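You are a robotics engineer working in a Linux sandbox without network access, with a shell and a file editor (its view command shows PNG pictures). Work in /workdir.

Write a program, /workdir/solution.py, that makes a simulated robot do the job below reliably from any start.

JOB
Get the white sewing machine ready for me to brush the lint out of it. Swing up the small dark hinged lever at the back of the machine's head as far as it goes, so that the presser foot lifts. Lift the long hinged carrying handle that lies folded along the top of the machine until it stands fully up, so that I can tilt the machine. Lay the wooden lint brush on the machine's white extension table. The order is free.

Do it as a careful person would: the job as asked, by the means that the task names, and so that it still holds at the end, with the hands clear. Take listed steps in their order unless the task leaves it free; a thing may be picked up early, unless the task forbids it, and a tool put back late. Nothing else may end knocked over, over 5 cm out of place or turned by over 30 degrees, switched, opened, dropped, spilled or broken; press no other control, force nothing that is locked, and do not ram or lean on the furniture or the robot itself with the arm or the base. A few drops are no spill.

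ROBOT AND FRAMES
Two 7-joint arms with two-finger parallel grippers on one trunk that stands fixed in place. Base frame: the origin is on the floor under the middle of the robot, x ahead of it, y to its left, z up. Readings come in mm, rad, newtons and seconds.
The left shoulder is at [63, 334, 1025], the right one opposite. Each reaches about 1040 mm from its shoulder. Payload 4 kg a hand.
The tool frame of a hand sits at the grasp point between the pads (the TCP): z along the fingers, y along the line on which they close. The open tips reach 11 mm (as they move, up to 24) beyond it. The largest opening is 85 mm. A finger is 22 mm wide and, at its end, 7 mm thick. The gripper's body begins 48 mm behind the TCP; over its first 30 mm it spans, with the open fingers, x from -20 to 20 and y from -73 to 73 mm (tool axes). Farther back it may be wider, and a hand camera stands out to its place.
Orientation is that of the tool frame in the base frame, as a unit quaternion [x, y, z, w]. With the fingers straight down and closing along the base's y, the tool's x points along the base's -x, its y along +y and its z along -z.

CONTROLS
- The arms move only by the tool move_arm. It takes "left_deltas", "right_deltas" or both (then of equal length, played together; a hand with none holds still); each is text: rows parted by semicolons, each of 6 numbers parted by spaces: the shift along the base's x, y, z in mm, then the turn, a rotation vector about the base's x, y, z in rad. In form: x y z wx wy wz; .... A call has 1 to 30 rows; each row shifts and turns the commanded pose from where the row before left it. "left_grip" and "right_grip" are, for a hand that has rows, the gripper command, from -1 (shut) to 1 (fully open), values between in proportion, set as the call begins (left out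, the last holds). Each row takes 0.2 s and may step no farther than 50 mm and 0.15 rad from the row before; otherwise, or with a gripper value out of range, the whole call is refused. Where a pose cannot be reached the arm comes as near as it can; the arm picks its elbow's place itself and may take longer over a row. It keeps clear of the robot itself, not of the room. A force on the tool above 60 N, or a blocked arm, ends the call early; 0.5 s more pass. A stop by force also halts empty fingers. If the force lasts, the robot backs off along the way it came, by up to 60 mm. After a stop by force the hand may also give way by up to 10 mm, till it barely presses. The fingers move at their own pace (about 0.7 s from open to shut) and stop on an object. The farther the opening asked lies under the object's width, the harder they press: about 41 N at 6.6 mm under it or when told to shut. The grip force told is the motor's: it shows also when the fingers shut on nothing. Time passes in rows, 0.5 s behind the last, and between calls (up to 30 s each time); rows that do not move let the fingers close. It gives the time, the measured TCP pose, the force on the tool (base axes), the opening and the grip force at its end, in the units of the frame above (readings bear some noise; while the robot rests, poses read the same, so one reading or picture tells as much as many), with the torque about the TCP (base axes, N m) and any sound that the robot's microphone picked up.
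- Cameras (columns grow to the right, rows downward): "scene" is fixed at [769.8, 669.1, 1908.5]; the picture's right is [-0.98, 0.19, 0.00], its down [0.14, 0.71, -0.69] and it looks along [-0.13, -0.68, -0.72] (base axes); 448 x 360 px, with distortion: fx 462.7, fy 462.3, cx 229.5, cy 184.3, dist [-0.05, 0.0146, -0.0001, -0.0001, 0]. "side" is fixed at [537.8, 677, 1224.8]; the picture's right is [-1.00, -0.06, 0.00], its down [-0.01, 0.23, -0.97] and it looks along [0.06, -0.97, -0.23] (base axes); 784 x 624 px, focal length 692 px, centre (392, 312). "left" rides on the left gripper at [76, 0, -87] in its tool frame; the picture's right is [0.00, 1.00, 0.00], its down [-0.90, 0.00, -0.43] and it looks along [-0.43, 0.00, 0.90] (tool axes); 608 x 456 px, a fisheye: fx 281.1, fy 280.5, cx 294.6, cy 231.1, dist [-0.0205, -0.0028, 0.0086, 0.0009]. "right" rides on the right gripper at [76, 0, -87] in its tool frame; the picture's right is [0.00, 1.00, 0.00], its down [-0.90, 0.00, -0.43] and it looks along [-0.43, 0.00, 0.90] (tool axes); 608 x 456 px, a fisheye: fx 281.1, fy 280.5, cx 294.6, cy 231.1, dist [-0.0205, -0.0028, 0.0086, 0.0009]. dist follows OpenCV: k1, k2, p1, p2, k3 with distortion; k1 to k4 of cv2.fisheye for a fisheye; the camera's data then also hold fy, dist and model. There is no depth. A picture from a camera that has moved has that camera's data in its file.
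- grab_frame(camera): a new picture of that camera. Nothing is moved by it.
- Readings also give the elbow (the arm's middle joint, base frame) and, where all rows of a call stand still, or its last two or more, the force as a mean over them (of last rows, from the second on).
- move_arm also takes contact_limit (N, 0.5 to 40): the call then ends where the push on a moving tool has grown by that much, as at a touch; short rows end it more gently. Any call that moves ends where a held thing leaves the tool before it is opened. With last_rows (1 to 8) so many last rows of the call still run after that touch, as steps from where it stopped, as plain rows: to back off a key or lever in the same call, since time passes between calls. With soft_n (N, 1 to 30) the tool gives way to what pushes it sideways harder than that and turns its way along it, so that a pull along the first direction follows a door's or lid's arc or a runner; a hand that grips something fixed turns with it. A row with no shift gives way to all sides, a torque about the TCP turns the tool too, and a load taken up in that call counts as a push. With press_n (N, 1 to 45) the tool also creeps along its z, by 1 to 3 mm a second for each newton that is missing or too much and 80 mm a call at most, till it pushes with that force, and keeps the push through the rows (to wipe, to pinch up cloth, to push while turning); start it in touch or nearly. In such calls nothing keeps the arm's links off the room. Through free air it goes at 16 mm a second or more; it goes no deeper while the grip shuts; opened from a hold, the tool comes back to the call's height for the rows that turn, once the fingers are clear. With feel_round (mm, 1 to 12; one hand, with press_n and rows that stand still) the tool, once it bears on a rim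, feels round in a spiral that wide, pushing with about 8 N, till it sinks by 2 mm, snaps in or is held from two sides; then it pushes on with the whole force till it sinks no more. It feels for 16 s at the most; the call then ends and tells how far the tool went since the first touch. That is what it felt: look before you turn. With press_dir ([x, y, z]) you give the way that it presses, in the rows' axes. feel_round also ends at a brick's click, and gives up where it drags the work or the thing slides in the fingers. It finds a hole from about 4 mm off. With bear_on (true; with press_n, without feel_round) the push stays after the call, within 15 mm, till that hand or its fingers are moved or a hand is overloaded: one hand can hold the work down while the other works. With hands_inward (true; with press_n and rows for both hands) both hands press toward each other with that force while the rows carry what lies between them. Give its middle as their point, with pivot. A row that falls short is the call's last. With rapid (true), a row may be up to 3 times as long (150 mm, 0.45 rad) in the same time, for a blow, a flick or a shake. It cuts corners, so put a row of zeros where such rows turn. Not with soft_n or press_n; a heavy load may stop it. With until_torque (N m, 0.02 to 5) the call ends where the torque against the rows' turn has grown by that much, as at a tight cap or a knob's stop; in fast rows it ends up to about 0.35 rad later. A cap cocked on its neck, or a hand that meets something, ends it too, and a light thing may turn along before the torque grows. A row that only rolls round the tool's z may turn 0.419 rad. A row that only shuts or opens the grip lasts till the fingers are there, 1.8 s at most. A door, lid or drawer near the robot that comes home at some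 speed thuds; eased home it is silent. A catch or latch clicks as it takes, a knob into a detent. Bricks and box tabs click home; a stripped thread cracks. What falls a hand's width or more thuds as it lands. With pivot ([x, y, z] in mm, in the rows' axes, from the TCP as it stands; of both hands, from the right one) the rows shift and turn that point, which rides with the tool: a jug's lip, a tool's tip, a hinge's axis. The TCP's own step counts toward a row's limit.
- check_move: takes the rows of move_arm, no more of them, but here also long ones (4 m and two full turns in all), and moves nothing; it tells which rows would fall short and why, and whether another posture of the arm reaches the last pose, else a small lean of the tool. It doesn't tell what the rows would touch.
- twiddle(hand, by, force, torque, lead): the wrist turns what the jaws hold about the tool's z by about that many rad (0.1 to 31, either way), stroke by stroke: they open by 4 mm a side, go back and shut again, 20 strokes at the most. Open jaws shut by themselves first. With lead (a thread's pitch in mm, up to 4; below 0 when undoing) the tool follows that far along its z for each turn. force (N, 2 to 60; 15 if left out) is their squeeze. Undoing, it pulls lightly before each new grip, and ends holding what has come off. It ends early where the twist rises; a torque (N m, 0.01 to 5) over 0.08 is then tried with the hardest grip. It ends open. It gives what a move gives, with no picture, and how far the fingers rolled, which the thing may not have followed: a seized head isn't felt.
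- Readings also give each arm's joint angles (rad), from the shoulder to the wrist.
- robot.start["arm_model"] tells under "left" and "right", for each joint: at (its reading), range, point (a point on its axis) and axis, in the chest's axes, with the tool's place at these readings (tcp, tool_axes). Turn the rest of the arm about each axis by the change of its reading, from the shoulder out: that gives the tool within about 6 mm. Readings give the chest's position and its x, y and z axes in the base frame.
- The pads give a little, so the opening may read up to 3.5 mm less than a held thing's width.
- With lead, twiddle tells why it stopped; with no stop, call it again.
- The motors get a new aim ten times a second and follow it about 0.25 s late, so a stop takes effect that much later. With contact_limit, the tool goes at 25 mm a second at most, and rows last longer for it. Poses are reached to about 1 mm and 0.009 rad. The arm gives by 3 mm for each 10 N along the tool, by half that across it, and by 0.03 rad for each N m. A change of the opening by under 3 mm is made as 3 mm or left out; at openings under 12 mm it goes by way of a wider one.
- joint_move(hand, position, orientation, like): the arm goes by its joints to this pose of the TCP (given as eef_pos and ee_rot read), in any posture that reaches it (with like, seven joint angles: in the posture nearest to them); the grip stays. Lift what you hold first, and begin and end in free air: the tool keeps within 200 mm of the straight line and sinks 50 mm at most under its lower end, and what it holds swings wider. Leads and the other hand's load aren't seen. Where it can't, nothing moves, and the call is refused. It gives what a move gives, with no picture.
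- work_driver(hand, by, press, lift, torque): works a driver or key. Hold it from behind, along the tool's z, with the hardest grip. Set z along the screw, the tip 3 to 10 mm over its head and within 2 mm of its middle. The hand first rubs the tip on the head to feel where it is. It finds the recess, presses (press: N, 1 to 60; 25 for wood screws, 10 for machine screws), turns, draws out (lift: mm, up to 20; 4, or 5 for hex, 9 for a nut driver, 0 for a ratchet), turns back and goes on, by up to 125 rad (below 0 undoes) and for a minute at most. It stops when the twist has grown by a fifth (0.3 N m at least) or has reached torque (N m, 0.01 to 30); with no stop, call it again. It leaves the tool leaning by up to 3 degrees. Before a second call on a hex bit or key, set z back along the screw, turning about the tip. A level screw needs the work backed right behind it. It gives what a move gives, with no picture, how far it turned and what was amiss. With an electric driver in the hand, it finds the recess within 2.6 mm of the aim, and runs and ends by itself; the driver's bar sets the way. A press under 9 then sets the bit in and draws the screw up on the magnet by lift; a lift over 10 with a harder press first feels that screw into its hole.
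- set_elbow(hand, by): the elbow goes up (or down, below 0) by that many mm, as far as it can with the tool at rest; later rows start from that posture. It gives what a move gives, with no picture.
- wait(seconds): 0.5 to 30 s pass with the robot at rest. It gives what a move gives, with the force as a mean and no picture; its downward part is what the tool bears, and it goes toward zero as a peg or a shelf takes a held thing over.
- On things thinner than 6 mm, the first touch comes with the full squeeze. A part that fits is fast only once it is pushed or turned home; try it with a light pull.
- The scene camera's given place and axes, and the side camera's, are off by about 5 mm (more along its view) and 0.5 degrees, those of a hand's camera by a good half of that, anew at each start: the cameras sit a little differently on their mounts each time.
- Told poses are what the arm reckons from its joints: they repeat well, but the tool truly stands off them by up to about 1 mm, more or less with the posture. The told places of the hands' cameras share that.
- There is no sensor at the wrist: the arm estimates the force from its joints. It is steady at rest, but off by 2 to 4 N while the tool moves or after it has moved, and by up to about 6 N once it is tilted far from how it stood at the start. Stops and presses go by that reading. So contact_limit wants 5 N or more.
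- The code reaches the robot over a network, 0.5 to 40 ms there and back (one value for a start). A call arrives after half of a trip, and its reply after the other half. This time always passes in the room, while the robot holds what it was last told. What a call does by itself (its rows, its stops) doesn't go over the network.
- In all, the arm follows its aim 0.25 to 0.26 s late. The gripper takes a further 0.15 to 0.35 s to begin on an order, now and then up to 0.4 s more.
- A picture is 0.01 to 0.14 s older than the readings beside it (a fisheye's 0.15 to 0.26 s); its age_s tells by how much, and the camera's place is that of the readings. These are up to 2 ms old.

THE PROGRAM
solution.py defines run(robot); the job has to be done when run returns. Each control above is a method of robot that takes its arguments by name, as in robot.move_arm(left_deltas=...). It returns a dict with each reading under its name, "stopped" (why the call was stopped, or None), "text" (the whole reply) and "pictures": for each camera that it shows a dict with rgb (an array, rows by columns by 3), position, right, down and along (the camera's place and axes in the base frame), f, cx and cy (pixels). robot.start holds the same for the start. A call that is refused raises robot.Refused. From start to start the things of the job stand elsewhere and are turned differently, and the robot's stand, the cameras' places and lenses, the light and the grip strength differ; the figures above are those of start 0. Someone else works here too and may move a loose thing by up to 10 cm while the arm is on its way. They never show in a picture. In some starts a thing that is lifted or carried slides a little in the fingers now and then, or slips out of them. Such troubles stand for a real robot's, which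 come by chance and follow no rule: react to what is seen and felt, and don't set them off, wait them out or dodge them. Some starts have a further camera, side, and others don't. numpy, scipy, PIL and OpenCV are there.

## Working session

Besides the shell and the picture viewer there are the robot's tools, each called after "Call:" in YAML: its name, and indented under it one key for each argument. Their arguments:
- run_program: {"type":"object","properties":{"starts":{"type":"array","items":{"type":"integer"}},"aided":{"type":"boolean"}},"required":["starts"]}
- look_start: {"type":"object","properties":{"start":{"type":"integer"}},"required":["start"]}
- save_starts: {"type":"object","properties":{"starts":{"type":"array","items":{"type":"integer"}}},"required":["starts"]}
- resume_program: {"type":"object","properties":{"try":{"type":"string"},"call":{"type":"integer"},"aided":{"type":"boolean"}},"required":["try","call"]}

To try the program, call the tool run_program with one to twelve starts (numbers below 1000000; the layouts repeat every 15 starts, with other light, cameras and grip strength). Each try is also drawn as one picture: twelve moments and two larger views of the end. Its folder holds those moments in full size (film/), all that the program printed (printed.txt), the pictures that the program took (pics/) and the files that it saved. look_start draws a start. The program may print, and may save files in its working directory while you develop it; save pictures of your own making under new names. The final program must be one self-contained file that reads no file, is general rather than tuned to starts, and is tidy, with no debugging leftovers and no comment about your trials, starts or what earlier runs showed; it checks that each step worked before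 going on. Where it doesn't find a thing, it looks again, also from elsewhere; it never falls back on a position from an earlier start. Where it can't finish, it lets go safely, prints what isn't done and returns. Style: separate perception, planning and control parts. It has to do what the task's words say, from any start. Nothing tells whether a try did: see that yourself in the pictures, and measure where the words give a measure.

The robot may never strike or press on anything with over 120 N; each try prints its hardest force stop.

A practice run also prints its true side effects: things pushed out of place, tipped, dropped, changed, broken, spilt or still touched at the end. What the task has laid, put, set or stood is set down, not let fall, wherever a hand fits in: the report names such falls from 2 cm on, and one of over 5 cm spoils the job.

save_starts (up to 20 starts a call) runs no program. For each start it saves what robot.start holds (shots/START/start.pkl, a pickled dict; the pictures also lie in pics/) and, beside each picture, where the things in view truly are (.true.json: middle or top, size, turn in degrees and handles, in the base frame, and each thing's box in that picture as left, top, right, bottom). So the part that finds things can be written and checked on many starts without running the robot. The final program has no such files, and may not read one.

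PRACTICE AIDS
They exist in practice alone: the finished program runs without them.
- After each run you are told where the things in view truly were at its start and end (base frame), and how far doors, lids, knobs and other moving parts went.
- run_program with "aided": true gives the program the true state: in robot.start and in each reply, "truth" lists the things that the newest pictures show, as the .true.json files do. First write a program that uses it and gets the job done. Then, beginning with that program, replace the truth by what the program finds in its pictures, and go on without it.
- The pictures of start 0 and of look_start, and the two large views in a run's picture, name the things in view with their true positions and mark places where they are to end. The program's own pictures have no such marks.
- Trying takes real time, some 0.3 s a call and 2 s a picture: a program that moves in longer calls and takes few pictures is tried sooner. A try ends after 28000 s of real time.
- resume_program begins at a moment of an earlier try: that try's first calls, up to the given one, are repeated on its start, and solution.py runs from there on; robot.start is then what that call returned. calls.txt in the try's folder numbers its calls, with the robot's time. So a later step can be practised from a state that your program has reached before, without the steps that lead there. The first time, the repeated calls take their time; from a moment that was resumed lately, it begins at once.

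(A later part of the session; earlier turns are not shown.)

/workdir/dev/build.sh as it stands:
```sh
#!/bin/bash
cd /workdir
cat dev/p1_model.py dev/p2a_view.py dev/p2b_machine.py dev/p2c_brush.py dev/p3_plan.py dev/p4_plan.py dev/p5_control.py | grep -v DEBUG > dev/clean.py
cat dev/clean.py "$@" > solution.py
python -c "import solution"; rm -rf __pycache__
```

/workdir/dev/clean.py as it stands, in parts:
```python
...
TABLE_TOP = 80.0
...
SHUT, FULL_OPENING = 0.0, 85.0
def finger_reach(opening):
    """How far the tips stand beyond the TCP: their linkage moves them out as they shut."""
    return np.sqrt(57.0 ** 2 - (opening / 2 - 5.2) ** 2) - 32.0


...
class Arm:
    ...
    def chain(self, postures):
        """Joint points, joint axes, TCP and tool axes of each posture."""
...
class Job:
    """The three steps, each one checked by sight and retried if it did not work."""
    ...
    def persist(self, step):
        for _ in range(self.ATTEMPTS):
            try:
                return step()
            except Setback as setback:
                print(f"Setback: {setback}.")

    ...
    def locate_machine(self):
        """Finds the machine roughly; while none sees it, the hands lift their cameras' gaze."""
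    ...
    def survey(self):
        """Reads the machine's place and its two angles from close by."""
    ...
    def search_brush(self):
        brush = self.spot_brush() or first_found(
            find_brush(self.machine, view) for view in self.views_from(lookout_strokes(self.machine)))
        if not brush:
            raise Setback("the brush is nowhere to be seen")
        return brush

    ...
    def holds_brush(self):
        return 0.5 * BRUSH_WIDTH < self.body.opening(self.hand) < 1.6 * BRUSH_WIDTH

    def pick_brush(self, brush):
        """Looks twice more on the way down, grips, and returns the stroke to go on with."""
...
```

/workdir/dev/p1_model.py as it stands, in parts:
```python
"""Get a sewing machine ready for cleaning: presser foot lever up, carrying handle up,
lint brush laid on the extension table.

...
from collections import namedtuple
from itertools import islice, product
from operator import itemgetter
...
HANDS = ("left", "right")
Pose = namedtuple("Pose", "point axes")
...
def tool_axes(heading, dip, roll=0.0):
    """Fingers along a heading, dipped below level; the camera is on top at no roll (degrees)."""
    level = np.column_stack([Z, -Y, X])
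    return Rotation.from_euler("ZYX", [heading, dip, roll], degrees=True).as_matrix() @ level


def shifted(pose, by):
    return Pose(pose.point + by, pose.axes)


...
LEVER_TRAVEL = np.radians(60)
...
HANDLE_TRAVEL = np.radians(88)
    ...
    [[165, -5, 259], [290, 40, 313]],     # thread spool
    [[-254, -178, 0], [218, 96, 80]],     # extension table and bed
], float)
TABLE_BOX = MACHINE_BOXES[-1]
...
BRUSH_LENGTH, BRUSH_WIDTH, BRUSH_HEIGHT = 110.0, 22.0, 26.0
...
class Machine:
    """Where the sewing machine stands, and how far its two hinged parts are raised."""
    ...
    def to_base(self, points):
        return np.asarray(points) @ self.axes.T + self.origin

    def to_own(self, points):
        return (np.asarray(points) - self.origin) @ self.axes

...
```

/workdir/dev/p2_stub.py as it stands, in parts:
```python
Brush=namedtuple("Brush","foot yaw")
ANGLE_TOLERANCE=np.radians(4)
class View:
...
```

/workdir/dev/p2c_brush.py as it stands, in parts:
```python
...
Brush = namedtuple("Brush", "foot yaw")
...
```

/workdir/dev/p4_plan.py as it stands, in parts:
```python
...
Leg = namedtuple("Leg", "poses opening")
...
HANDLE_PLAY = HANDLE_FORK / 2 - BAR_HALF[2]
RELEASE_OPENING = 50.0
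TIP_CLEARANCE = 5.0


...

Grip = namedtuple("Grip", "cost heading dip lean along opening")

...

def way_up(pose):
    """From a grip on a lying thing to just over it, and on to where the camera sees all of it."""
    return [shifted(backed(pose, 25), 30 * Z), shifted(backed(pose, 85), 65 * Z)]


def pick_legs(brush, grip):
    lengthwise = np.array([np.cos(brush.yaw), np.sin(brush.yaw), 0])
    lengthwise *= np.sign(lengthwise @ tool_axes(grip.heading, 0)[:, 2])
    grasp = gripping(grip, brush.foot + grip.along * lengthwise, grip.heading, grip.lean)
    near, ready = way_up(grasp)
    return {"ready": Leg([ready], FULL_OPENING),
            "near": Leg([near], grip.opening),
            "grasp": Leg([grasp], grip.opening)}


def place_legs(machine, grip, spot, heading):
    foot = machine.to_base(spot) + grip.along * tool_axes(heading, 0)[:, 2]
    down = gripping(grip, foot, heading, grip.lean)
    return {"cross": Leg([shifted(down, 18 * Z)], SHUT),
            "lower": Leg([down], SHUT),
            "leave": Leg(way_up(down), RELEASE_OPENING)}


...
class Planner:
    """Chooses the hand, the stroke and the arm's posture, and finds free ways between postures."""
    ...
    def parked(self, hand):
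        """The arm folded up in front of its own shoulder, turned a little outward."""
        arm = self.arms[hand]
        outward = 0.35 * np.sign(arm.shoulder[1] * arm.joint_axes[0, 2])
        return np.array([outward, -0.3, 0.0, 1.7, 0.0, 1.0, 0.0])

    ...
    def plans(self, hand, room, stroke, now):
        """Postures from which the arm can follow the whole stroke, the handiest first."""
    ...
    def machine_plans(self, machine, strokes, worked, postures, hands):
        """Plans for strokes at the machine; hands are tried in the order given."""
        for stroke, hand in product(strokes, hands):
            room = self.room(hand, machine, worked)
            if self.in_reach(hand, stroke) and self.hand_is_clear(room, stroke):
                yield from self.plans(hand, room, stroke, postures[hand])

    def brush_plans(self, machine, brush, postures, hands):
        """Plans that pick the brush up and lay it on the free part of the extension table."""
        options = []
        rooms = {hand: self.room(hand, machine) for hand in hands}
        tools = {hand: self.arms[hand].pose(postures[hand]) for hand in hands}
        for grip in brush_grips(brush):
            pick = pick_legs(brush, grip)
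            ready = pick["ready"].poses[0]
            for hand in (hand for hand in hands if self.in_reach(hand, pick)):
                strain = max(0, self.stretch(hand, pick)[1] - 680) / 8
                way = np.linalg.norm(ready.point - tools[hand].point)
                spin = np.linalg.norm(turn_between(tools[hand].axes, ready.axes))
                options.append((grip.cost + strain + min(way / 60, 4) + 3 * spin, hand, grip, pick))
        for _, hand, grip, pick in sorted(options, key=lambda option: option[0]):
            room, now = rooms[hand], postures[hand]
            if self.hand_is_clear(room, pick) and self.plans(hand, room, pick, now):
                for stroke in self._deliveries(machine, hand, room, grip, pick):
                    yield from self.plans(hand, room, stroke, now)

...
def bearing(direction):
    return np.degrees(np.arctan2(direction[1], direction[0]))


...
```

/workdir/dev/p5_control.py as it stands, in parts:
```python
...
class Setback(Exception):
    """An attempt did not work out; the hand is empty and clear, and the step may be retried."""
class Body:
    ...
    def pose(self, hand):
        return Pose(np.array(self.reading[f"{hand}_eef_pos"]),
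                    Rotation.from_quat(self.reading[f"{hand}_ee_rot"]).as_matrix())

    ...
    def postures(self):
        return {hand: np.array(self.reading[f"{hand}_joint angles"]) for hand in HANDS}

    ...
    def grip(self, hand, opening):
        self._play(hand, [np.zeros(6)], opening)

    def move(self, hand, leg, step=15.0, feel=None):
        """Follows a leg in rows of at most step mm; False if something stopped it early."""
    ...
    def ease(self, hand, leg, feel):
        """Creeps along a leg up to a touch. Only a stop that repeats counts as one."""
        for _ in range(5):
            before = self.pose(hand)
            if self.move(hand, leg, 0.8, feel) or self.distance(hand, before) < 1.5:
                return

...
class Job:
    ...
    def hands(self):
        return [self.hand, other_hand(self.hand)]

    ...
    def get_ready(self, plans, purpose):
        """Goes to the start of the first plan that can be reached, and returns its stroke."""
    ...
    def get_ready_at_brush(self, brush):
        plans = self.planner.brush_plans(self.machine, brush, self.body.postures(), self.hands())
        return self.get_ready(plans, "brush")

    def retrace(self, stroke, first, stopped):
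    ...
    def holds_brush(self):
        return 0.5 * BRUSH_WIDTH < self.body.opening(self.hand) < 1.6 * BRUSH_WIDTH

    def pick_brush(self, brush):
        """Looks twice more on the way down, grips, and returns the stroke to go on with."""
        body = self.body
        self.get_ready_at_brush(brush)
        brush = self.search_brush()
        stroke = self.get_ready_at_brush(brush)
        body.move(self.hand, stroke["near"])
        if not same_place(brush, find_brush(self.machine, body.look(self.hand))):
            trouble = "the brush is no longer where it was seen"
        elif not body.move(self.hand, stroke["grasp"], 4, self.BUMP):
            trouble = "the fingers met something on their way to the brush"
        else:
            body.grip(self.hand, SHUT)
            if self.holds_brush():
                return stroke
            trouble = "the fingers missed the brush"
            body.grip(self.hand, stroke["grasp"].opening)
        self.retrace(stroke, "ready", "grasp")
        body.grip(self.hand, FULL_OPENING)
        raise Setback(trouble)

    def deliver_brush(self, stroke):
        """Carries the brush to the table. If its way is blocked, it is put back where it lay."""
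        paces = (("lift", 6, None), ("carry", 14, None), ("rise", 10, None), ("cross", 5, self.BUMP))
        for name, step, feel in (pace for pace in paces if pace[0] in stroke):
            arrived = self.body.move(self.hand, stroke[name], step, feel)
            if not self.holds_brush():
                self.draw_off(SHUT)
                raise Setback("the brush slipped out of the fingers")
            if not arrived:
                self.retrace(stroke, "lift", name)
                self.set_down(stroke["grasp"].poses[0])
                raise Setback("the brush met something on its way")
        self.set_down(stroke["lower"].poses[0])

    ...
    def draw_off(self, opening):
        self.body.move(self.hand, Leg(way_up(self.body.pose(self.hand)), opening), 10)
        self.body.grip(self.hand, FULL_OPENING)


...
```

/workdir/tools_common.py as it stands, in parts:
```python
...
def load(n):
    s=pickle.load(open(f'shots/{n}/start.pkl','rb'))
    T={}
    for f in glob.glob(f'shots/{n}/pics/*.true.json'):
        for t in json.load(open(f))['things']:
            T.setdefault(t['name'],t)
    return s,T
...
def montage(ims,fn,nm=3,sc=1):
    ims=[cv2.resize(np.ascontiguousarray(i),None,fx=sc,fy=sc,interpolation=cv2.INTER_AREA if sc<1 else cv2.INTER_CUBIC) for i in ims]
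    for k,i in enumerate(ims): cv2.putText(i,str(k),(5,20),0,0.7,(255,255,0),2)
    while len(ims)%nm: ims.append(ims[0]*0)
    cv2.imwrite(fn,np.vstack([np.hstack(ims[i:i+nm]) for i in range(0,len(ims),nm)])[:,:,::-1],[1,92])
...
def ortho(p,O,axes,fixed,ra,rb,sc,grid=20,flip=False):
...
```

View /workdir/v/a.jpg

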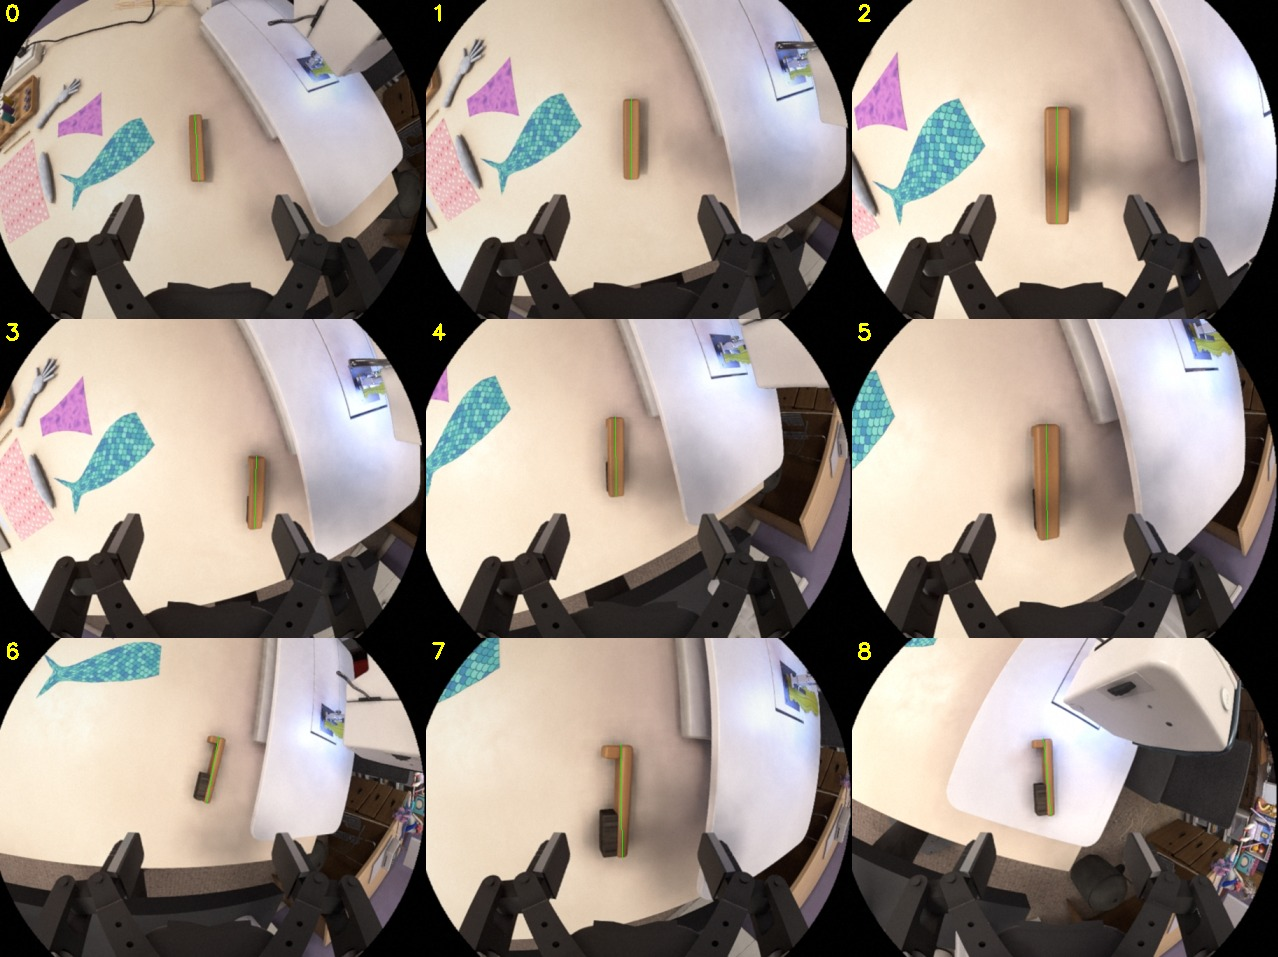

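```bash
cd /workdir && cat > dev/t10.py <<'EOF'
import sys,time; sys.path[:0]=['.']
from tools_common import load
exec(open('dev/p1_model.py').read()+'Brush=namedtuple("Brush","foot yaw")\n'+open('dev/p3_plan.py').read()+open('dev/p4_plan.py').read().replace("yield from self.plans(hand, room, stroke, now)","LAST[:]=[grip]; yield from self.plans(hand, room, stroke, now)"))
LAST=[]
np.set_printoptions(precision=0,suppress=True,linewidth=200)
for n in map(int,sys.argv[1].split(',')):
    s,T=load(n); m=Machine(np.array(T['carrying handle']['pivot'])-[190,0,272],0,LEVER_TRAVEL,HANDLE_TRAVEL)
    b=Brush(np.array(T['lint brush']['centre'])-13*Z,np.radians(T['lint brush']['yaw']))
    P=Planner(s); q={h:P.parked(h) for h in HANDS}; hands=['right','left']
    o=m.to_own(b.foot); print(n,'origin',m.origin,'brush own',o,'yaw %.0f'%np.degrees(b.yaw),flush=True)
    if len(sys.argv)<3: continue
    for dx,dy in eval(sys.argv[2]):
        t=time.time(); bb=Brush(b.foot+[dx,dy,0],b.yaw)
        p=next(P.brush_plans(m,bb,q,hands),None); g=LAST[0] if p else None
        print('   ',m.to_own(bb.foot)[:2], p and (p.hand,'skew %.0f dip %d lean %d along %d open %d'%((g.heading-np.degrees(b.yaw)+90)%180-90,g.dip,g.lean,g.along,g.opening)),'%.1fs'%(time.time()-t),flush=True)
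EOF
python dev/t10.py 0,1,2,3,4,5,6,7,8,9,10,11,12,13,14
(python dev/t10.py 0,1,2,3 '[(0,-50),(0,-70),(0,-90),(70,-70),(100,0),(70,70),(0,100),(-70,-70)]' > /tmp/a.txt & python dev/t10.py 4,5,7,11 '[(0,-50),(0,-70),(0,-90),(70,-70),(100,0),(70,70),(0,100),(-70,-70)]' > /tmp/b.txt; wait); cat /tmp/a.txt /tmp/b.txt
```

```text
0 origin [ 700. -250.  750.] brush own [ -2. 207.   0.] yaw -11
1 origin [ 750. -200.  750.] brush own [261. 238.   0.] yaw 164
2 origin [ 550. -100.  750.] brush own [255. 298.   0.] yaw -53
3 origin [ 600. -150.  750.] brush own [285. 217.   0.] yaw -55
4 origin [ 650. -300.  750.] brush own [241. 204.   0.] yaw -172
5 origin [ 700. -250.  750.] brush own [206. 248.   0.] yaw -26
6 origin [ 650. -100.  750.] brush own [169. 239.   0.] yaw -18
7 origin [ 750. -450.  750.] brush own [109. 229.   0.] yaw -37
8 origin [ 600. -150.  750.] brush own [  0. 195.   0.] yaw -37
9 origin [ 600. -150.  750.] brush own [271. 300.   0.] yaw -13
10 origin [ 700. -150.  750.] brush own [ 22. 201.   0.] yaw 45
11 origin [ 750. -400.  750.] brush own [131. 307.   0.] yaw -8
12 origin [ 700. -350.  750.] brush own [162. 241.   0.] yaw 13
13 origin [ 600. -350.  750.] brush own [218. 200.   0.] yaw -149
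14 origin [ 550. -300.  750.] brush own [218. 189.   0.] yaw 93
0 origin [ 700. -250.  750.] brush own [ -2. 207.   0.] yaw -11
    [ -2. 157.] ('right', 'skew 0 dip 35 lean 0 along 0 open 55') 0.7s
    [ -2. 137.] ('left', 'skew 0 dip 80 lean -20 along -15 open 85') 0.9s
    [ -2. 117.] ('right', 'skew 0 dip 65 lean -35 along 0 open 55') 1.6s
    [ 68. 137.] ('right', 'skew -30 dip 35 lean 0 along 0 open 85') 0.8s
    [ 98. 207.] ('right', 'skew 0 dip 65 lean 0 along 0 open 85') 0.5s
    [ 68. 277.] ('left', 'skew 0 dip 65 lean 0 along 0 open 85') 0.5s
    [ -2. 307.] ('left', 'skew 0 dip 80 lean 0 along 0 open 85') 0.5s
    [-72. 137.] ('right', 'skew 0 dip 80 lean -20 along -15 open 85') 0.9s
1 origin [ 750. -200.  750.] brush own [261. 238.   0.] yaw 164
    [261. 188.] ('left', 'skew 0 dip 30 lean 0 along -15 open 85') 0.4s
    [261. 168.] ('left', 'skew 0 dip 30 lean 0 along -15 open 85') 0.4s
    [261. 148.] ('left', 'skew 0 dip 30 lean 0 along -30 open 55') 0.4s
    [331. 168.] ('right', 'skew 0 dip 30 lean 35 along -30 open 85') 0.4s
    [361. 238.] ('left', 'skew 15 dip 30 lean -35 along -30 open 85') 0.4s
    [331. 308.] ('left', 'skew 0 dip 30 lean 20 along -30 open 85') 0.4s
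    [261. 338.] ('left', 'skew 0 dip 30 lean 0 along 0 open 85') 0.5s
    [191. 168.] ('left', 'skew 0 dip 30 lean 0 along 0 open 85') 0.5s
2 origin [ 550. -100.  750.] brush own [255. 298.   0.] yaw -53
    [255. 248.] ('left', 'skew 0 dip 65 lean 0 along 0 open 85') 0.5s
    [255. 228.] ('left', 'skew 0 dip 65 lean 0 along 0 open 85') 0.5s
    [255. 208.] ('left', 'skew 0 dip 65 lean 0 along 0 open 85') 0.5s
    [325. 228.] ('left', 'skew 0 dip 52 lean 0 along 0 open 85') 0.5s
    [355. 298.] ('left', 'skew 0 dip 42 lean 0 along 0 open 85') 0.5s
    [325. 368.] ('left', 'skew 0 dip 42 lean 0 along 0 open 85') 0.5s
    [255. 398.] ('left', 'skew 0 dip 65 lean 0 along 0 open 85') 0.5s
    [185. 228.] ('left', 'skew 0 dip 80 lean 0 along 0 open 85') 0.5s
3 origin [ 600. -150.  750.] brush own [285. 217.   0.] yaw -55
    [285. 167.] ('left', 'skew 0 dip 35 lean 0 along 0 open 85') 0.5s
    [285. 147.] ('left', 'skew 0 dip 35 lean 0 along 0 open 85') 0.5s
    [285. 127.] ('left', 'skew 0 dip 35 lean 0 along 0 open 85') 0.5s
    [355. 147.] ('left', 'skew 15 dip 30 lean 0 along 0 open 85') 0.5s
    [385. 217.] ('left', 'skew 15 dip 30 lean 0 along 0 open 85') 0.4s
    [355. 287.] ('left', 'skew 15 dip 30 lean 0 along 0 open 85') 0.4s
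    [285. 317.] ('left', 'skew 0 dip 42 lean 0 along 0 open 85') 0.5s
    [215. 147.] ('left', 'skew 0 dip 52 lean 0 along 0 open 85') 0.5s
4 origin [ 650. -300.  750.] brush own [241. 204.   0.] yaw -172
    [241. 154.] ('right', 'skew 0 dip 52 lean -20 along 0 open 55') 0.7s
    [241. 134.] ('right', 'skew 0 dip 52 lean -35 along 0 open 85') 0.7s
    [241. 114.] ('right', 'skew 30 dip 80 lean -35 along 0 open 85') 1.1s
    [311. 134.] ('right', 'skew 0 dip 42 lean -20 along 0 open 85') 0.5s
    [341. 204.] ('right', 'skew 0 dip 30 lean 0 along 0 open 85') 0.4s
    [311. 274.] ('right', 'skew 0 dip 30 lean 0 along 0 open 85') 0.5s
    [241. 304.] ('right', 'skew 0 dip 42 lean 0 along 0 open 85') 0.5s
    [171. 134.] ('left', 'skew 0 dip 65 lean -35 along 0 open 85') 0.8s
5 origin [ 700. -250.  750.] brush own [206. 248.   0.] yaw -26
    [206. 198.] ('left', 'skew 0 dip 42 lean 0 along 0 open 85') 0.5s
    [206. 178.] ('left', 'skew 0 dip 35 lean 0 along 0 open 85') 0.5s
    [206. 158.] ('left', 'skew 0 dip 35 lean 0 along 0 open 85') 0.5s
    [276. 178.] ('left', 'skew 0 dip 30 lean 0 along 0 open 85') 0.5s
    [306. 248.] ('left', 'skew 0 dip 30 lean 0 along 0 open 85') 0.4s
    [276. 318.] ('left', 'skew 0 dip 30 lean 0 along 0 open 85') 0.4s
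    [206. 348.] ('left', 'skew 0 dip 52 lean 0 along 0 open 85') 0.5s
    [136. 178.] ('right', 'skew 0 dip 52 lean 0 along 0 open 85') 0.5s
7 origin [ 750. -450.  750.] brush own [109. 229.   0.] yaw -37
    [109. 179.] ('right', 'skew 0 dip 52 lean 0 along 0 open 85') 0.5s
    [109. 159.] ('right', 'skew 0 dip 52 lean 0 along 0 open 85') 0.5s
    [109. 139.] ('right', 'skew 0 dip 30 lean 0 along 0 open 85') 0.5s
    [179. 159.] ('right', 'skew 0 dip 42 lean 0 along 0 open 85') 0.4s
    [209. 229.] ('right', 'skew 15 dip 35 lean 0 along 0 open 85') 0.4s
    [179. 299.] ('left', 'skew 0 dip 30 lean 0 along 0 open 85') 0.4s
    [109. 329.] ('left', 'skew 0 dip 42 lean 0 along 0 open 85') 0.5s
    [ 39. 159.] ('right', 'skew 0 dip 65 lean 0 along 0 open 85') 0.5s
11 origin [ 750. -400.  750.] brush own [131. 307.   0.] yaw -8
    [131. 257.] ('right', 'skew 0 dip 52 lean 0 along 0 open 85') 0.5s
    [131. 237.] ('right', 'skew 0 dip 52 lean 0 along 0 open 85') 0.5s
    [131. 217.] ('right', 'skew 0 dip 52 lean 0 along 0 open 85') 0.5s
    [201. 237.] ('right', 'skew 0 dip 42 lean 0 along 0 open 85') 0.5s
    [231. 307.] ('right', 'skew 0 dip 30 lean 0 along 0 open 85') 0.5s
    [201. 377.] ('left', 'skew 0 dip 30 lean 0 along 0 open 85') 0.5s
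    [131. 407.] ('left', 'skew 0 dip 52 lean 0 along 0 open 85') 0.5s
    [ 61. 237.] ('right', 'skew 0 dip 65 lean 0 along 0 open 85') 0.5s
```

```bash
cd /workdir && cat > /tmp/o.py <<'EOF'
import sys; sys.path[:0]=['.']
from tools_common import *
ims=[]
for n in range(40):
    s,T=load(n)
    if 'side' not in s['pictures']: continue
    O=np.array(T['carrying handle']['pivot'])-[190,0,272]
    e=np.array(s['pictures']['side']['position'])-O
    print(n,e)
    if len(ims)<4 and n in (0,1,2,3,4,5,6,7,8): ims.append(ortho(s['pictures']['side'],O,(0,2),96,(-300,260),(-30,130),2.2))
montage(ims,'v/a.jpg',1)
EOF
python /tmp/o.py
```

```text
0 [-162.2  927.   474.8]
1 [ 141.3 1327.1  545.9]
2 [ 439.5 1225.9  729.1]
3 [ 386.3 1188.7  765.5]
4 [649.6 587.7 590.2]
5 [-343.2  904.6  561.4]
6 [-41.5 951.7 456.1]
7 [146.2 933.3 547.8]
8 [-237.1  879.9  417.6]
9 [ 535.6 1156.2  783.2]
10 [-488.8  797.1  450. ]
11 [-351.7  952.2  595.8]
12 [ -17.3 1228.7  778.8]
13 [ 394.7 1666.7  538.1]
14 [ 81.  924.5 468.5]
15 [681.6 403.1 425.3]
16 [534.1 794.  472.9]
17 [ 177.6 1335.5  638.4]
18 [-373.6  921.7  480.1]
19 [765.4 429.9 498.2]
20 [ 197.3 1247.2  739.7]
21 [ 10.4 941.4 487.4]
22 [-387.9 1275.3  658.4]
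23 [-314.8 1152.9  718.4]
24 [ 323.  1259.9  745.9]
25 [ 303.3 1118.7  705.2]
26 [ 145.8 1302.1  669.7]
27 [ 323.4 1211.1  637.9]
28 [-285.6 1304.   483.4]
29 [604.9 588.4 541.2]
30 [465.6 706.3 508.2]
31 [657.5 658.  496.2]
32 [1017.5  811.4  515.6]
33 [716.1 524.7 625.9]
34 [ 56.9 954.2 503.7]
35 [-215.   967.1  485.4]
36 [417.  774.4 538.9]
37 [-377.3 1262.3  702.5]
38 [ 60.5 883.8 446.1]
39 [ 230.8 1336.5  569.7]
```

View /workdir/v/a.jpg

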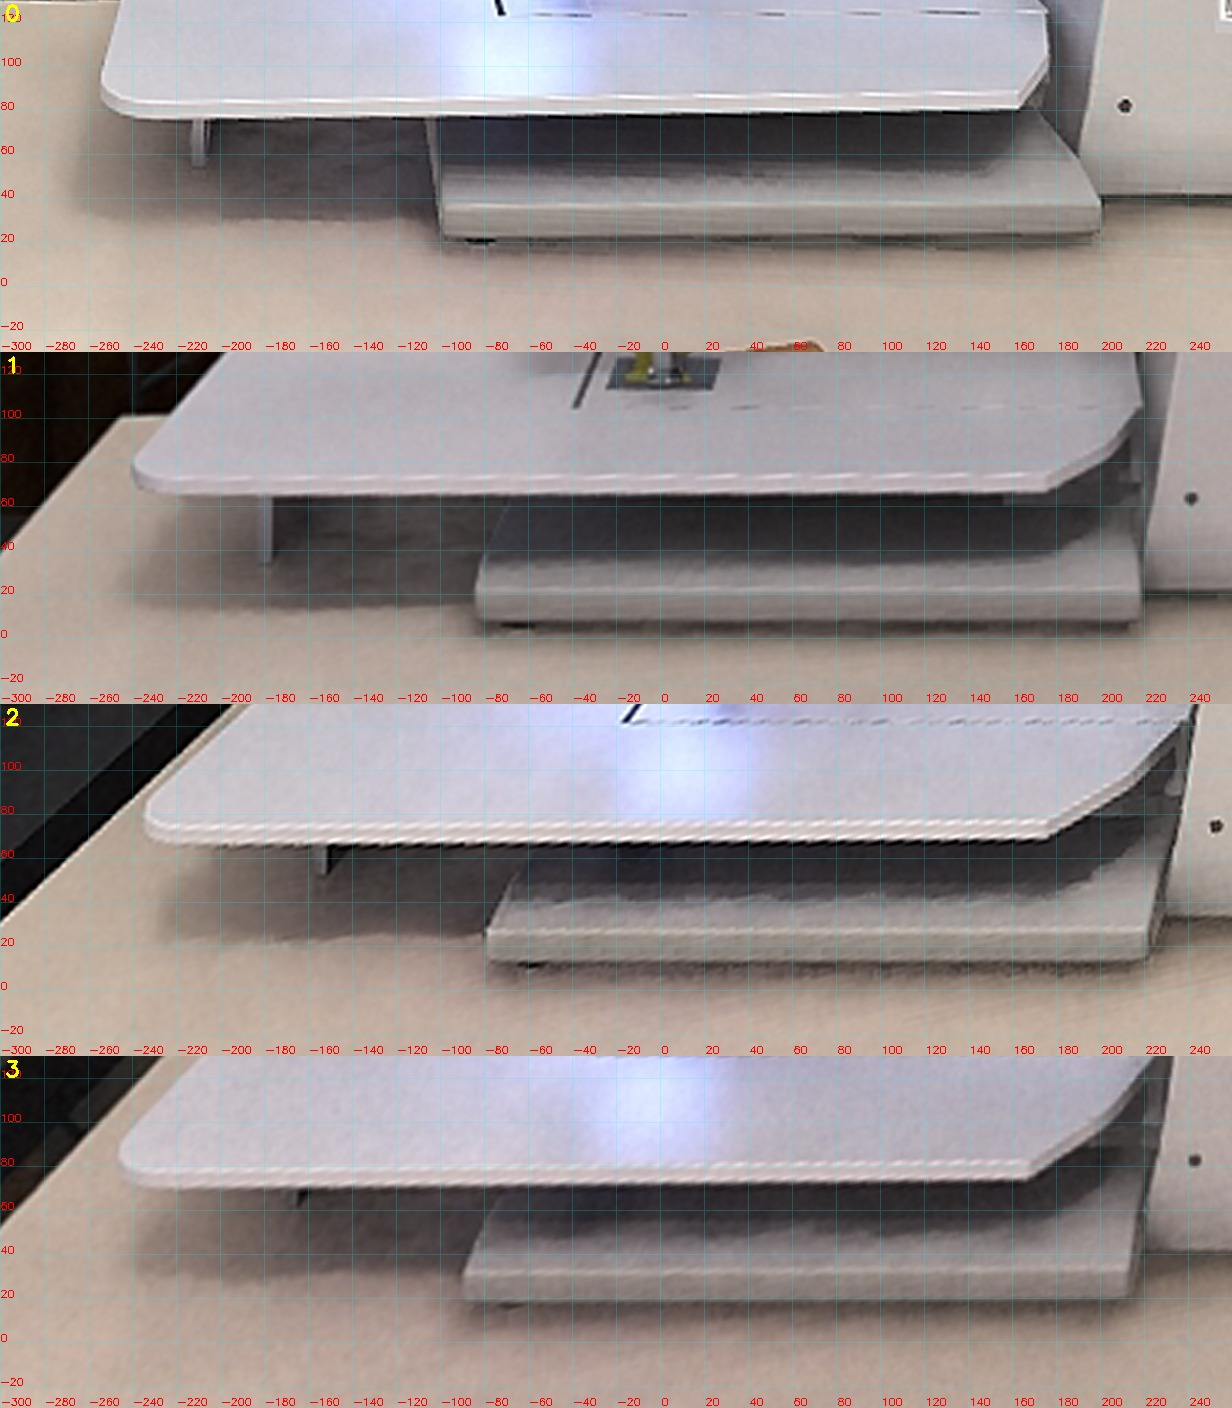

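```bash
cd /workdir && mkdir -p dev/bak1 && cp dev/p*.py dev/bak1/ && python - <<'EOF'
import re
def sub(f,a,b):
    s=open(f).read(); assert s.count(a)==1,(f,a,s.count(a)); open(f,'w').write(s.replace(a,b))
sub('dev/p1_model.py','''    [[-254, -178, 0], [218, 96, 80]],     # extension table and bed
''','''    [[-104, -178, 0], [218, 77, 19]],     # base
    [[-220, -178, 0], [218, 20, 70]],     # bed and the table's legs
    [[-254, -178, 70], [218, 96, 80]],    # extension table
''')
f='dev/p4_plan.py'
s=open(f).read()
a=s.index('Grip = namedtuple'); b=s.index('def way_up')
s=s[:a]+'''def rake_strokes(machine, brush):
    """Shut fingertips hook or bear on a brush that lies too near the table, and draw it out."""
    x, y, _ = machine.to_own(brush.foot)
    for behind, dip, heading in product((24, 12, 0), (55, 40, 32), (-75, -50, -105)):
        axes = tool_axes(heading, dip)

        def tips(out, up):
            edge = axes @ [-11, 0, finger_reach(SHUT)]
            return machine.pose(Pose([x, y + out, BRUSH_HEIGHT + up] - edge, axes))

        yield {"ready": Leg([tips(RAKE_LENGTH, 90)], FULL_OPENING),
               "enter": Leg([tips(40, 10), tips(-behind, 10)], SHUT),
               "hook": Leg([tips(-behind, -14)], SHUT),
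               "draw": Leg([tips(RAKE_LENGTH - behind, -14)], SHUT)}


Grip = namedtuple("Grip", "cost heading dip along opening")


def brush_grips(brush):
    """Ways to pinch the brush across its back. Steep, square and central ones cost least."""
    for way, skew, dip, along in product((0, 180), (0, -15, 15, -30, 30),
                                         (80, 65, 52, 42, 35, 30), (0, -15, -30, -42)):
        yield Grip(cost=(80 - dip) / 5 + abs(skew) / 2 + abs(along) / 3,
                   heading=np.degrees(brush.yaw) + way + skew,
                   dip=dip, along=along, opening=PICK_OPENING + 0.6 * abs(skew))


def gripping(foot, heading, dip):
    """Tool pose whose pads pinch a brush that lies at foot, just clear of the surface."""
    axes = tool_axes(heading, dip)
    height = TIP_CLEARANCE - axes[2] @ [-11, 0, finger_reach(BRUSH_WIDTH)]
    pinched = foot + 0.7 * BRUSH_HEIGHT * Z
    return Pose(pinched + axes[:, 2] * (height - 0.7 * BRUSH_HEIGHT) / axes[2, 2], axes)


'''+s[b:]
open(f,'w').write(s)
sub(f,'gripping(grip, brush.foot + grip.along * lengthwise, grip.heading, grip.lean)','gripping(brush.foot + grip.along * lengthwise, grip.heading, grip.dip)')
sub(f,'gripping(grip, foot, heading, grip.lean)','gripping(foot, heading, grip.dip)')
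sub(f,'RELEASE_OPENING = 50.0\nTIP_CLEARANCE = 5.0\n','PICK_OPENING = 56.0\nRELEASE_OPENING = 50.0\nTIP_CLEARANCE = 5.0\nRAKE_LENGTH = 85.0\n')
f='dev/p5_control.py'
sub('dev/p1_model.py','from itertools import islice, product','from itertools import chain, islice, product')
sub(f,'''        plans = self.planner.brush_plans(self.machine, brush, self.body.postures(), self.hands())
        return self.get_ready(plans, "brush")
''','''        """A stroke that delivers the brush; where no grip fits, one that rakes it into the open."""
        machine, state = self.machine, (self.body.postures(), self.hands())
        picks = self.planner.brush_plans(machine, brush, *state)
        rakes = self.planner.machine_plans(machine, rake_strokes(machine, brush), None, *state)
        return self.get_ready(chain(picks, rakes), "brush")
''')
sub(f,'''        return 0.5 * BRUSH_WIDTH <''','''        return 0.3 * BRUSH_WIDTH <''')
sub(f,'''        stroke = self.get_ready_at_brush(brush)
        body.move(self.hand, stroke["near"])
''','''        stroke = self.get_ready_at_brush(brush)
        if "grasp" not in stroke:
            self.rake_brush(stroke)
            raise Setback("the brush had to be drawn away from the table first")
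        body.move(self.hand, stroke["near"])
''')
sub(f,'''    def deliver_brush(self, stroke):''','''    def rake_brush(self, stroke):
        """Lowers the tips till they touch, and draws them out at that height."""
        body = self.body
        body.grip(self.hand, SHUT)
        if body.move(self.hand, stroke["enter"], 4, self.BUMP):
            body.ease(self.hand, stroke["hook"], self.TOUCH)
        drawn = stroke["draw"].poses[0]
        drawn = shifted(drawn, (body.pose(self.hand).point - drawn.point) * Z)
        body.move(self.hand, Leg([drawn], SHUT), 4, 2 * self.BUMP)
        self.draw_off(SHUT)

    def deliver_brush(self, stroke):''')
EOF
sed -i "s/ lean %d along/ along/; s/g.dip,g.lean,/g.dip,/" dev/t10.py
python - <<'EOF'
f='/workdir/dev/t10.py'; s=open(f).read()
s=s.replace("        print('   ',","        if not p:\n            r=next(P.machine_plans(m,rake_strokes(m,bb),None,q,hands),None)\n            if r: a=r.stroke['hook'].poses[0]; print('    rake',r.hand,'dip %.0f head %.0f'%(np.degrees(np.arcsin(-a.axes[2,2])),bearing(a.axes[:,2])),a.point+a.axes@[-11,0,24.8]-bb.foot,end='')\n        print('   ',")
open(f,'w').write(s)
EOF
(python dev/t10.py 0,1,3 '[(0,-50),(0,-70),(0,-90),(0,-105),(70,-70),(100,0),(70,70),(50,0)]' > /tmp/a.txt & python dev/t10.py 4,13,14 '[(0,-50),(0,-70),(0,-90),(0,-105),(70,-70),(100,0),(70,70),(-70,-70)]' > /tmp/b.txt; wait); cat /tmp/a.txt /tmp/b.txt
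```

```text
0 origin [ 700. -250.  750.] brush own [ -2. 207.   0.] yaw -11
    [ -2. 157.] ('right', 'skew 0 dip 35 along 0 open 56') 0.2s
    [ -2. 137.] ('right', 'skew -30 dip 42 along 0 open 74') 0.4s
    [ -2. 117.] ('right', 'skew -30 dip 30 along -42 open 74') 0.6s
    rake left dip 32 head -75 [  0. -12.  12.]    [ -2. 102.] None 0.5s
    [ 68. 137.] ('right', 'skew -30 dip 42 along 0 open 74') 0.3s
    [ 98. 207.] ('right', 'skew 0 dip 65 along 0 open 56') 0.2s
    [ 68. 277.] ('left', 'skew 0 dip 65 along 0 open 56') 0.2s
    [ 48. 207.] ('right', 'skew 0 dip 65 along 0 open 56') 0.2s
1 origin [ 750. -200.  750.] brush own [261. 238.   0.] yaw 164
    [261. 188.] ('left', 'skew 0 dip 30 along -15 open 56') 0.2s
    [261. 168.] ('left', 'skew 0 dip 30 along -15 open 56') 0.2s
    [261. 148.] ('left', 'skew 0 dip 30 along -30 open 56') 0.2s
    [261. 133.] ('left', 'skew -15 dip 30 along -30 open 65') 0.2s
    [331. 168.] None 0.0s
    [361. 238.] None 0.0s
    [331. 308.] ('left', 'skew 0 dip 30 along -42 open 56') 0.2s
    [311. 238.] ('left', 'skew 0 dip 30 along -42 open 56') 0.2s
3 origin [ 600. -150.  750.] brush own [285. 217.   0.] yaw -55
    [285. 167.] ('left', 'skew 0 dip 35 along 0 open 56') 0.2s
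    [285. 147.] ('left', 'skew 0 dip 35 along 0 open 56') 0.2s
    [285. 127.] ('left', 'skew 0 dip 35 along 0 open 56') 0.2s
    [285. 112.] ('left', 'skew 0 dip 35 along 0 open 56') 0.2s
    [355. 147.] ('left', 'skew 15 dip 30 along 0 open 65') 0.2s
    [385. 217.] ('left', 'skew 15 dip 30 along 0 open 65') 0.2s
    [355. 287.] ('left', 'skew 15 dip 30 along 0 open 65') 0.2s
    [335. 217.] ('left', 'skew 0 dip 35 along 0 open 56') 0.2s
4 origin [ 650. -300.  750.] brush own [241. 204.   0.] yaw -172
    [241. 154.] ('right', 'skew -30 dip 42 along 0 open 74') 0.4s
    rake left dip 32 head -50 [  0. -24.  12.]    [241. 134.] None 0.2s
    rake left dip 32 head -50 [ 0. -0. 12.]    [241. 114.] None 0.2s
    [241.  99.] None 0.1s
    [311. 134.] None 0.1s
    [341. 204.] ('right', 'skew 0 dip 30 along 0 open 56') 0.2s
    [311. 274.] ('right', 'skew 0 dip 30 along 0 open 56') 0.3s
    rake left dip 40 head -50 [  0. -24.  12.]    [171. 134.] None 0.2s
13 origin [ 600. -350.  750.] brush own [218. 200.   0.] yaw -149
    rake right dip 40 head -50 [  0. -24.  12.]    [218. 150.] None 0.2s
    rake right dip 32 head -50 [  0. -24.  12.]    [218. 130.] None 0.1s
    rake right dip 40 head -50 [ 0. -0. 12.]    [218. 110.] None 0.2s
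    [218.  95.] None 0.1s
    [288. 130.] None 0.1s
    [318. 200.] ('right', 'skew -15 dip 52 along 0 open 65') 0.2s
    [288. 270.] ('right', 'skew 0 dip 52 along 0 open 56') 0.2s
    rake left dip 40 head -75 [  0. -24.  12.]    [148. 130.] None 0.2s
14 origin [ 550. -300.  750.] brush own [218. 189.   0.] yaw 93
    [218. 139.] ('left', 'skew 15 dip 42 along 0 open 65') 0.2s
    [218. 119.] ('left', 'skew 15 dip 35 along 0 open 65') 0.2s
    [218.  99.] ('left', 'skew 15 dip 35 along 0 open 65') 0.2s
    [218.  84.] ('left', 'skew 15 dip 35 along -15 open 65') 0.2s
    [288. 119.] ('left', 'skew 30 dip 30 along 0 open 74') 0.2s
    [318. 189.] ('left', 'skew 30 dip 30 along 0 open 74') 0.2s
    [288. 259.] ('left', 'skew 15 dip 42 along 0 open 65') 0.2s
    [148. 119.] ('right', 'skew 0 dip 80 along -15 open 56') 0.2s
```

```bash
cd /workdir && sed -i 's/product((24, 12, 0), (55, 40, 32), (-75, -50, -105))/product((24, 12, 0), (55, 40, 32), (-75, -50, -30, -15))/' dev/p4_plan.py && cat > dev/t11.py <<'EOF'
import sys,time; sys.path[:0]=['.']
from tools_common import load
exec(open('dev/p1_model.py').read()+'Brush=namedtuple("Brush","foot yaw")\n'+open('dev/p3_plan.py').read()+open('dev/p4_plan.py').read())
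np.set_printoptions(precision=0,suppress=True,linewidth=200)
rng=np.random.default_rng(1)
for n in map(int,sys.argv[1].split(',')):
    s,T=load(n); m=Machine(np.array(T['carrying handle']['pivot'])-[190,0,272],0,LEVER_TRAVEL,HANDLE_TRAVEL)
    b=Brush(np.array(T['lint brush']['centre'])-13*Z,np.radians(T['lint brush']['yaw']))
    P=Planner(s); q={h:P.parked(h) for h in HANDS}; hands=['right','left']; c=[0,0,0]; bad=[]
    for k in range(60):
        a=rng.uniform(0,7); d=rng.uniform(50,100)
        if k<40: bb=Brush(b.foot+[d*np.cos(a),d*np.sin(a),0],b.yaw+rng.normal(0,.1))
        else: bb=Brush(m.to_base([rng.uniform(-240,0),rng.uniform(110,230),0]),rng.uniform(0,3.14))
        if m.to_own(bb.foot)[1]-55*abs(np.sin(bb.yaw))-11<77 and m.to_own(bb.foot)[0]<230: continue
        if next(P.brush_plans(m,bb,q,hands),None): c[0]+=1
        elif next(P.machine_plans(m,rake_strokes(m,bb),None,q,hands),None): c[1]+=1
        else: c[2]+=1; bad.append(f'{m.to_own(bb.foot)[:2]}/{np.degrees(bb.yaw)%180:.0f}')
    print(n,m.origin[:2],c,*bad,flush=True)
EOF
(python dev/t11.py 0,1,2,3,4,5,6,7 > /tmp/a.txt & python dev/t11.py 8,9,10,11,12,13,14 > /tmp/b.txt; wait); cat /tmp/a.txt /tmp/b.txt
```

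```text
0 [ 700. -250.] [53, 3, 0]
1 [ 750. -200.] [40, 0, 13] [350. 278.]/166 [299. 165.]/155 [330. 255.]/166 [351. 252.]/168 [339. 297.]/164 [342. 290.]/150 [349. 258.]/161 [344. 248.]/159 [334. 275.]/159 [329. 239.]/172 [312. 200.]/161 [337. 195.]/164 [335. 183.]/168
2 [ 550. -100.] [57, 0, 0]
3 [ 600. -150.] [57, 0, 0]
4 [ 650. -300.] [51, 5, 0]
5 [ 700. -250.] [59, 0, 0]
6 [ 650. -100.] [55, 2, 0]
7 [ 750. -450.] [56, 0, 0]
8 [ 600. -150.] [51, 0, 0]
9 [ 600. -150.] [53, 0, 0]
10 [ 700. -150.] [49, 4, 0]
11 [ 750. -400.] [57, 0, 0]
12 [ 700. -350.] [56, 0, 0]
13 [ 600. -350.] [50, 9, 0]
14 [ 550. -300.] [50, 2, 0]
```

```bash
cd /workdir && cat > dev/p8_rim.py <<'EOF'

# ---------------- development only: puts the brush beside the table's rim and lets the job fetch it
def run(robot):
    global place_legs
    job=Job(robot); job.locate_machine(); job.survey(); real=place_legs
    rng=np.random.default_rng(int(abs(robot.start['left_eef_pos'][0])*10))
    for y in (150,138,126,116):
        x=rng.uniform(-200,60); yaw=rng.uniform(-1,1)*min(20,(y-112))
        def fake(machine,grip,spot,heading):
            over=gripping(machine.to_base([-165,170,TABLE_TOP+15]),yaw,grip.dip)
            down=gripping(machine.to_base([x,y,TABLE_TOP]),yaw,grip.dip)
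            return {"cross":Leg([over,shifted(down,10*Z)],SHUT),"lower":Leg([shifted(down,-15*Z)],SHUT)}
        place_legs=fake
        try:
            st=job.pick_brush(job.search_brush())
            for k in list(st)[3:]: job.body.move(job.hand,st[k],20)
            print('held',job.holds_brush())
            job.body.grip(job.hand,40); job.draw_off(40)
        except Setback as e: print('setup failed',e)
        place_legs=real
        try: b=job.search_brush(); print('case',round(x),y,round(yaw),'->',job.machine.to_own(b.foot).round(),round(np.degrees(b.yaw)))
        except Setback as e: print(e)
        job.brush_is_laid=False; job.persist(job.lay_brush); print('laid',job.brush_is_laid)
        if not job.brush_is_laid: break
EOF
dev/build.sh dev/p8_rim.py dev/p9_debug.py
```

```text
(no output)
```

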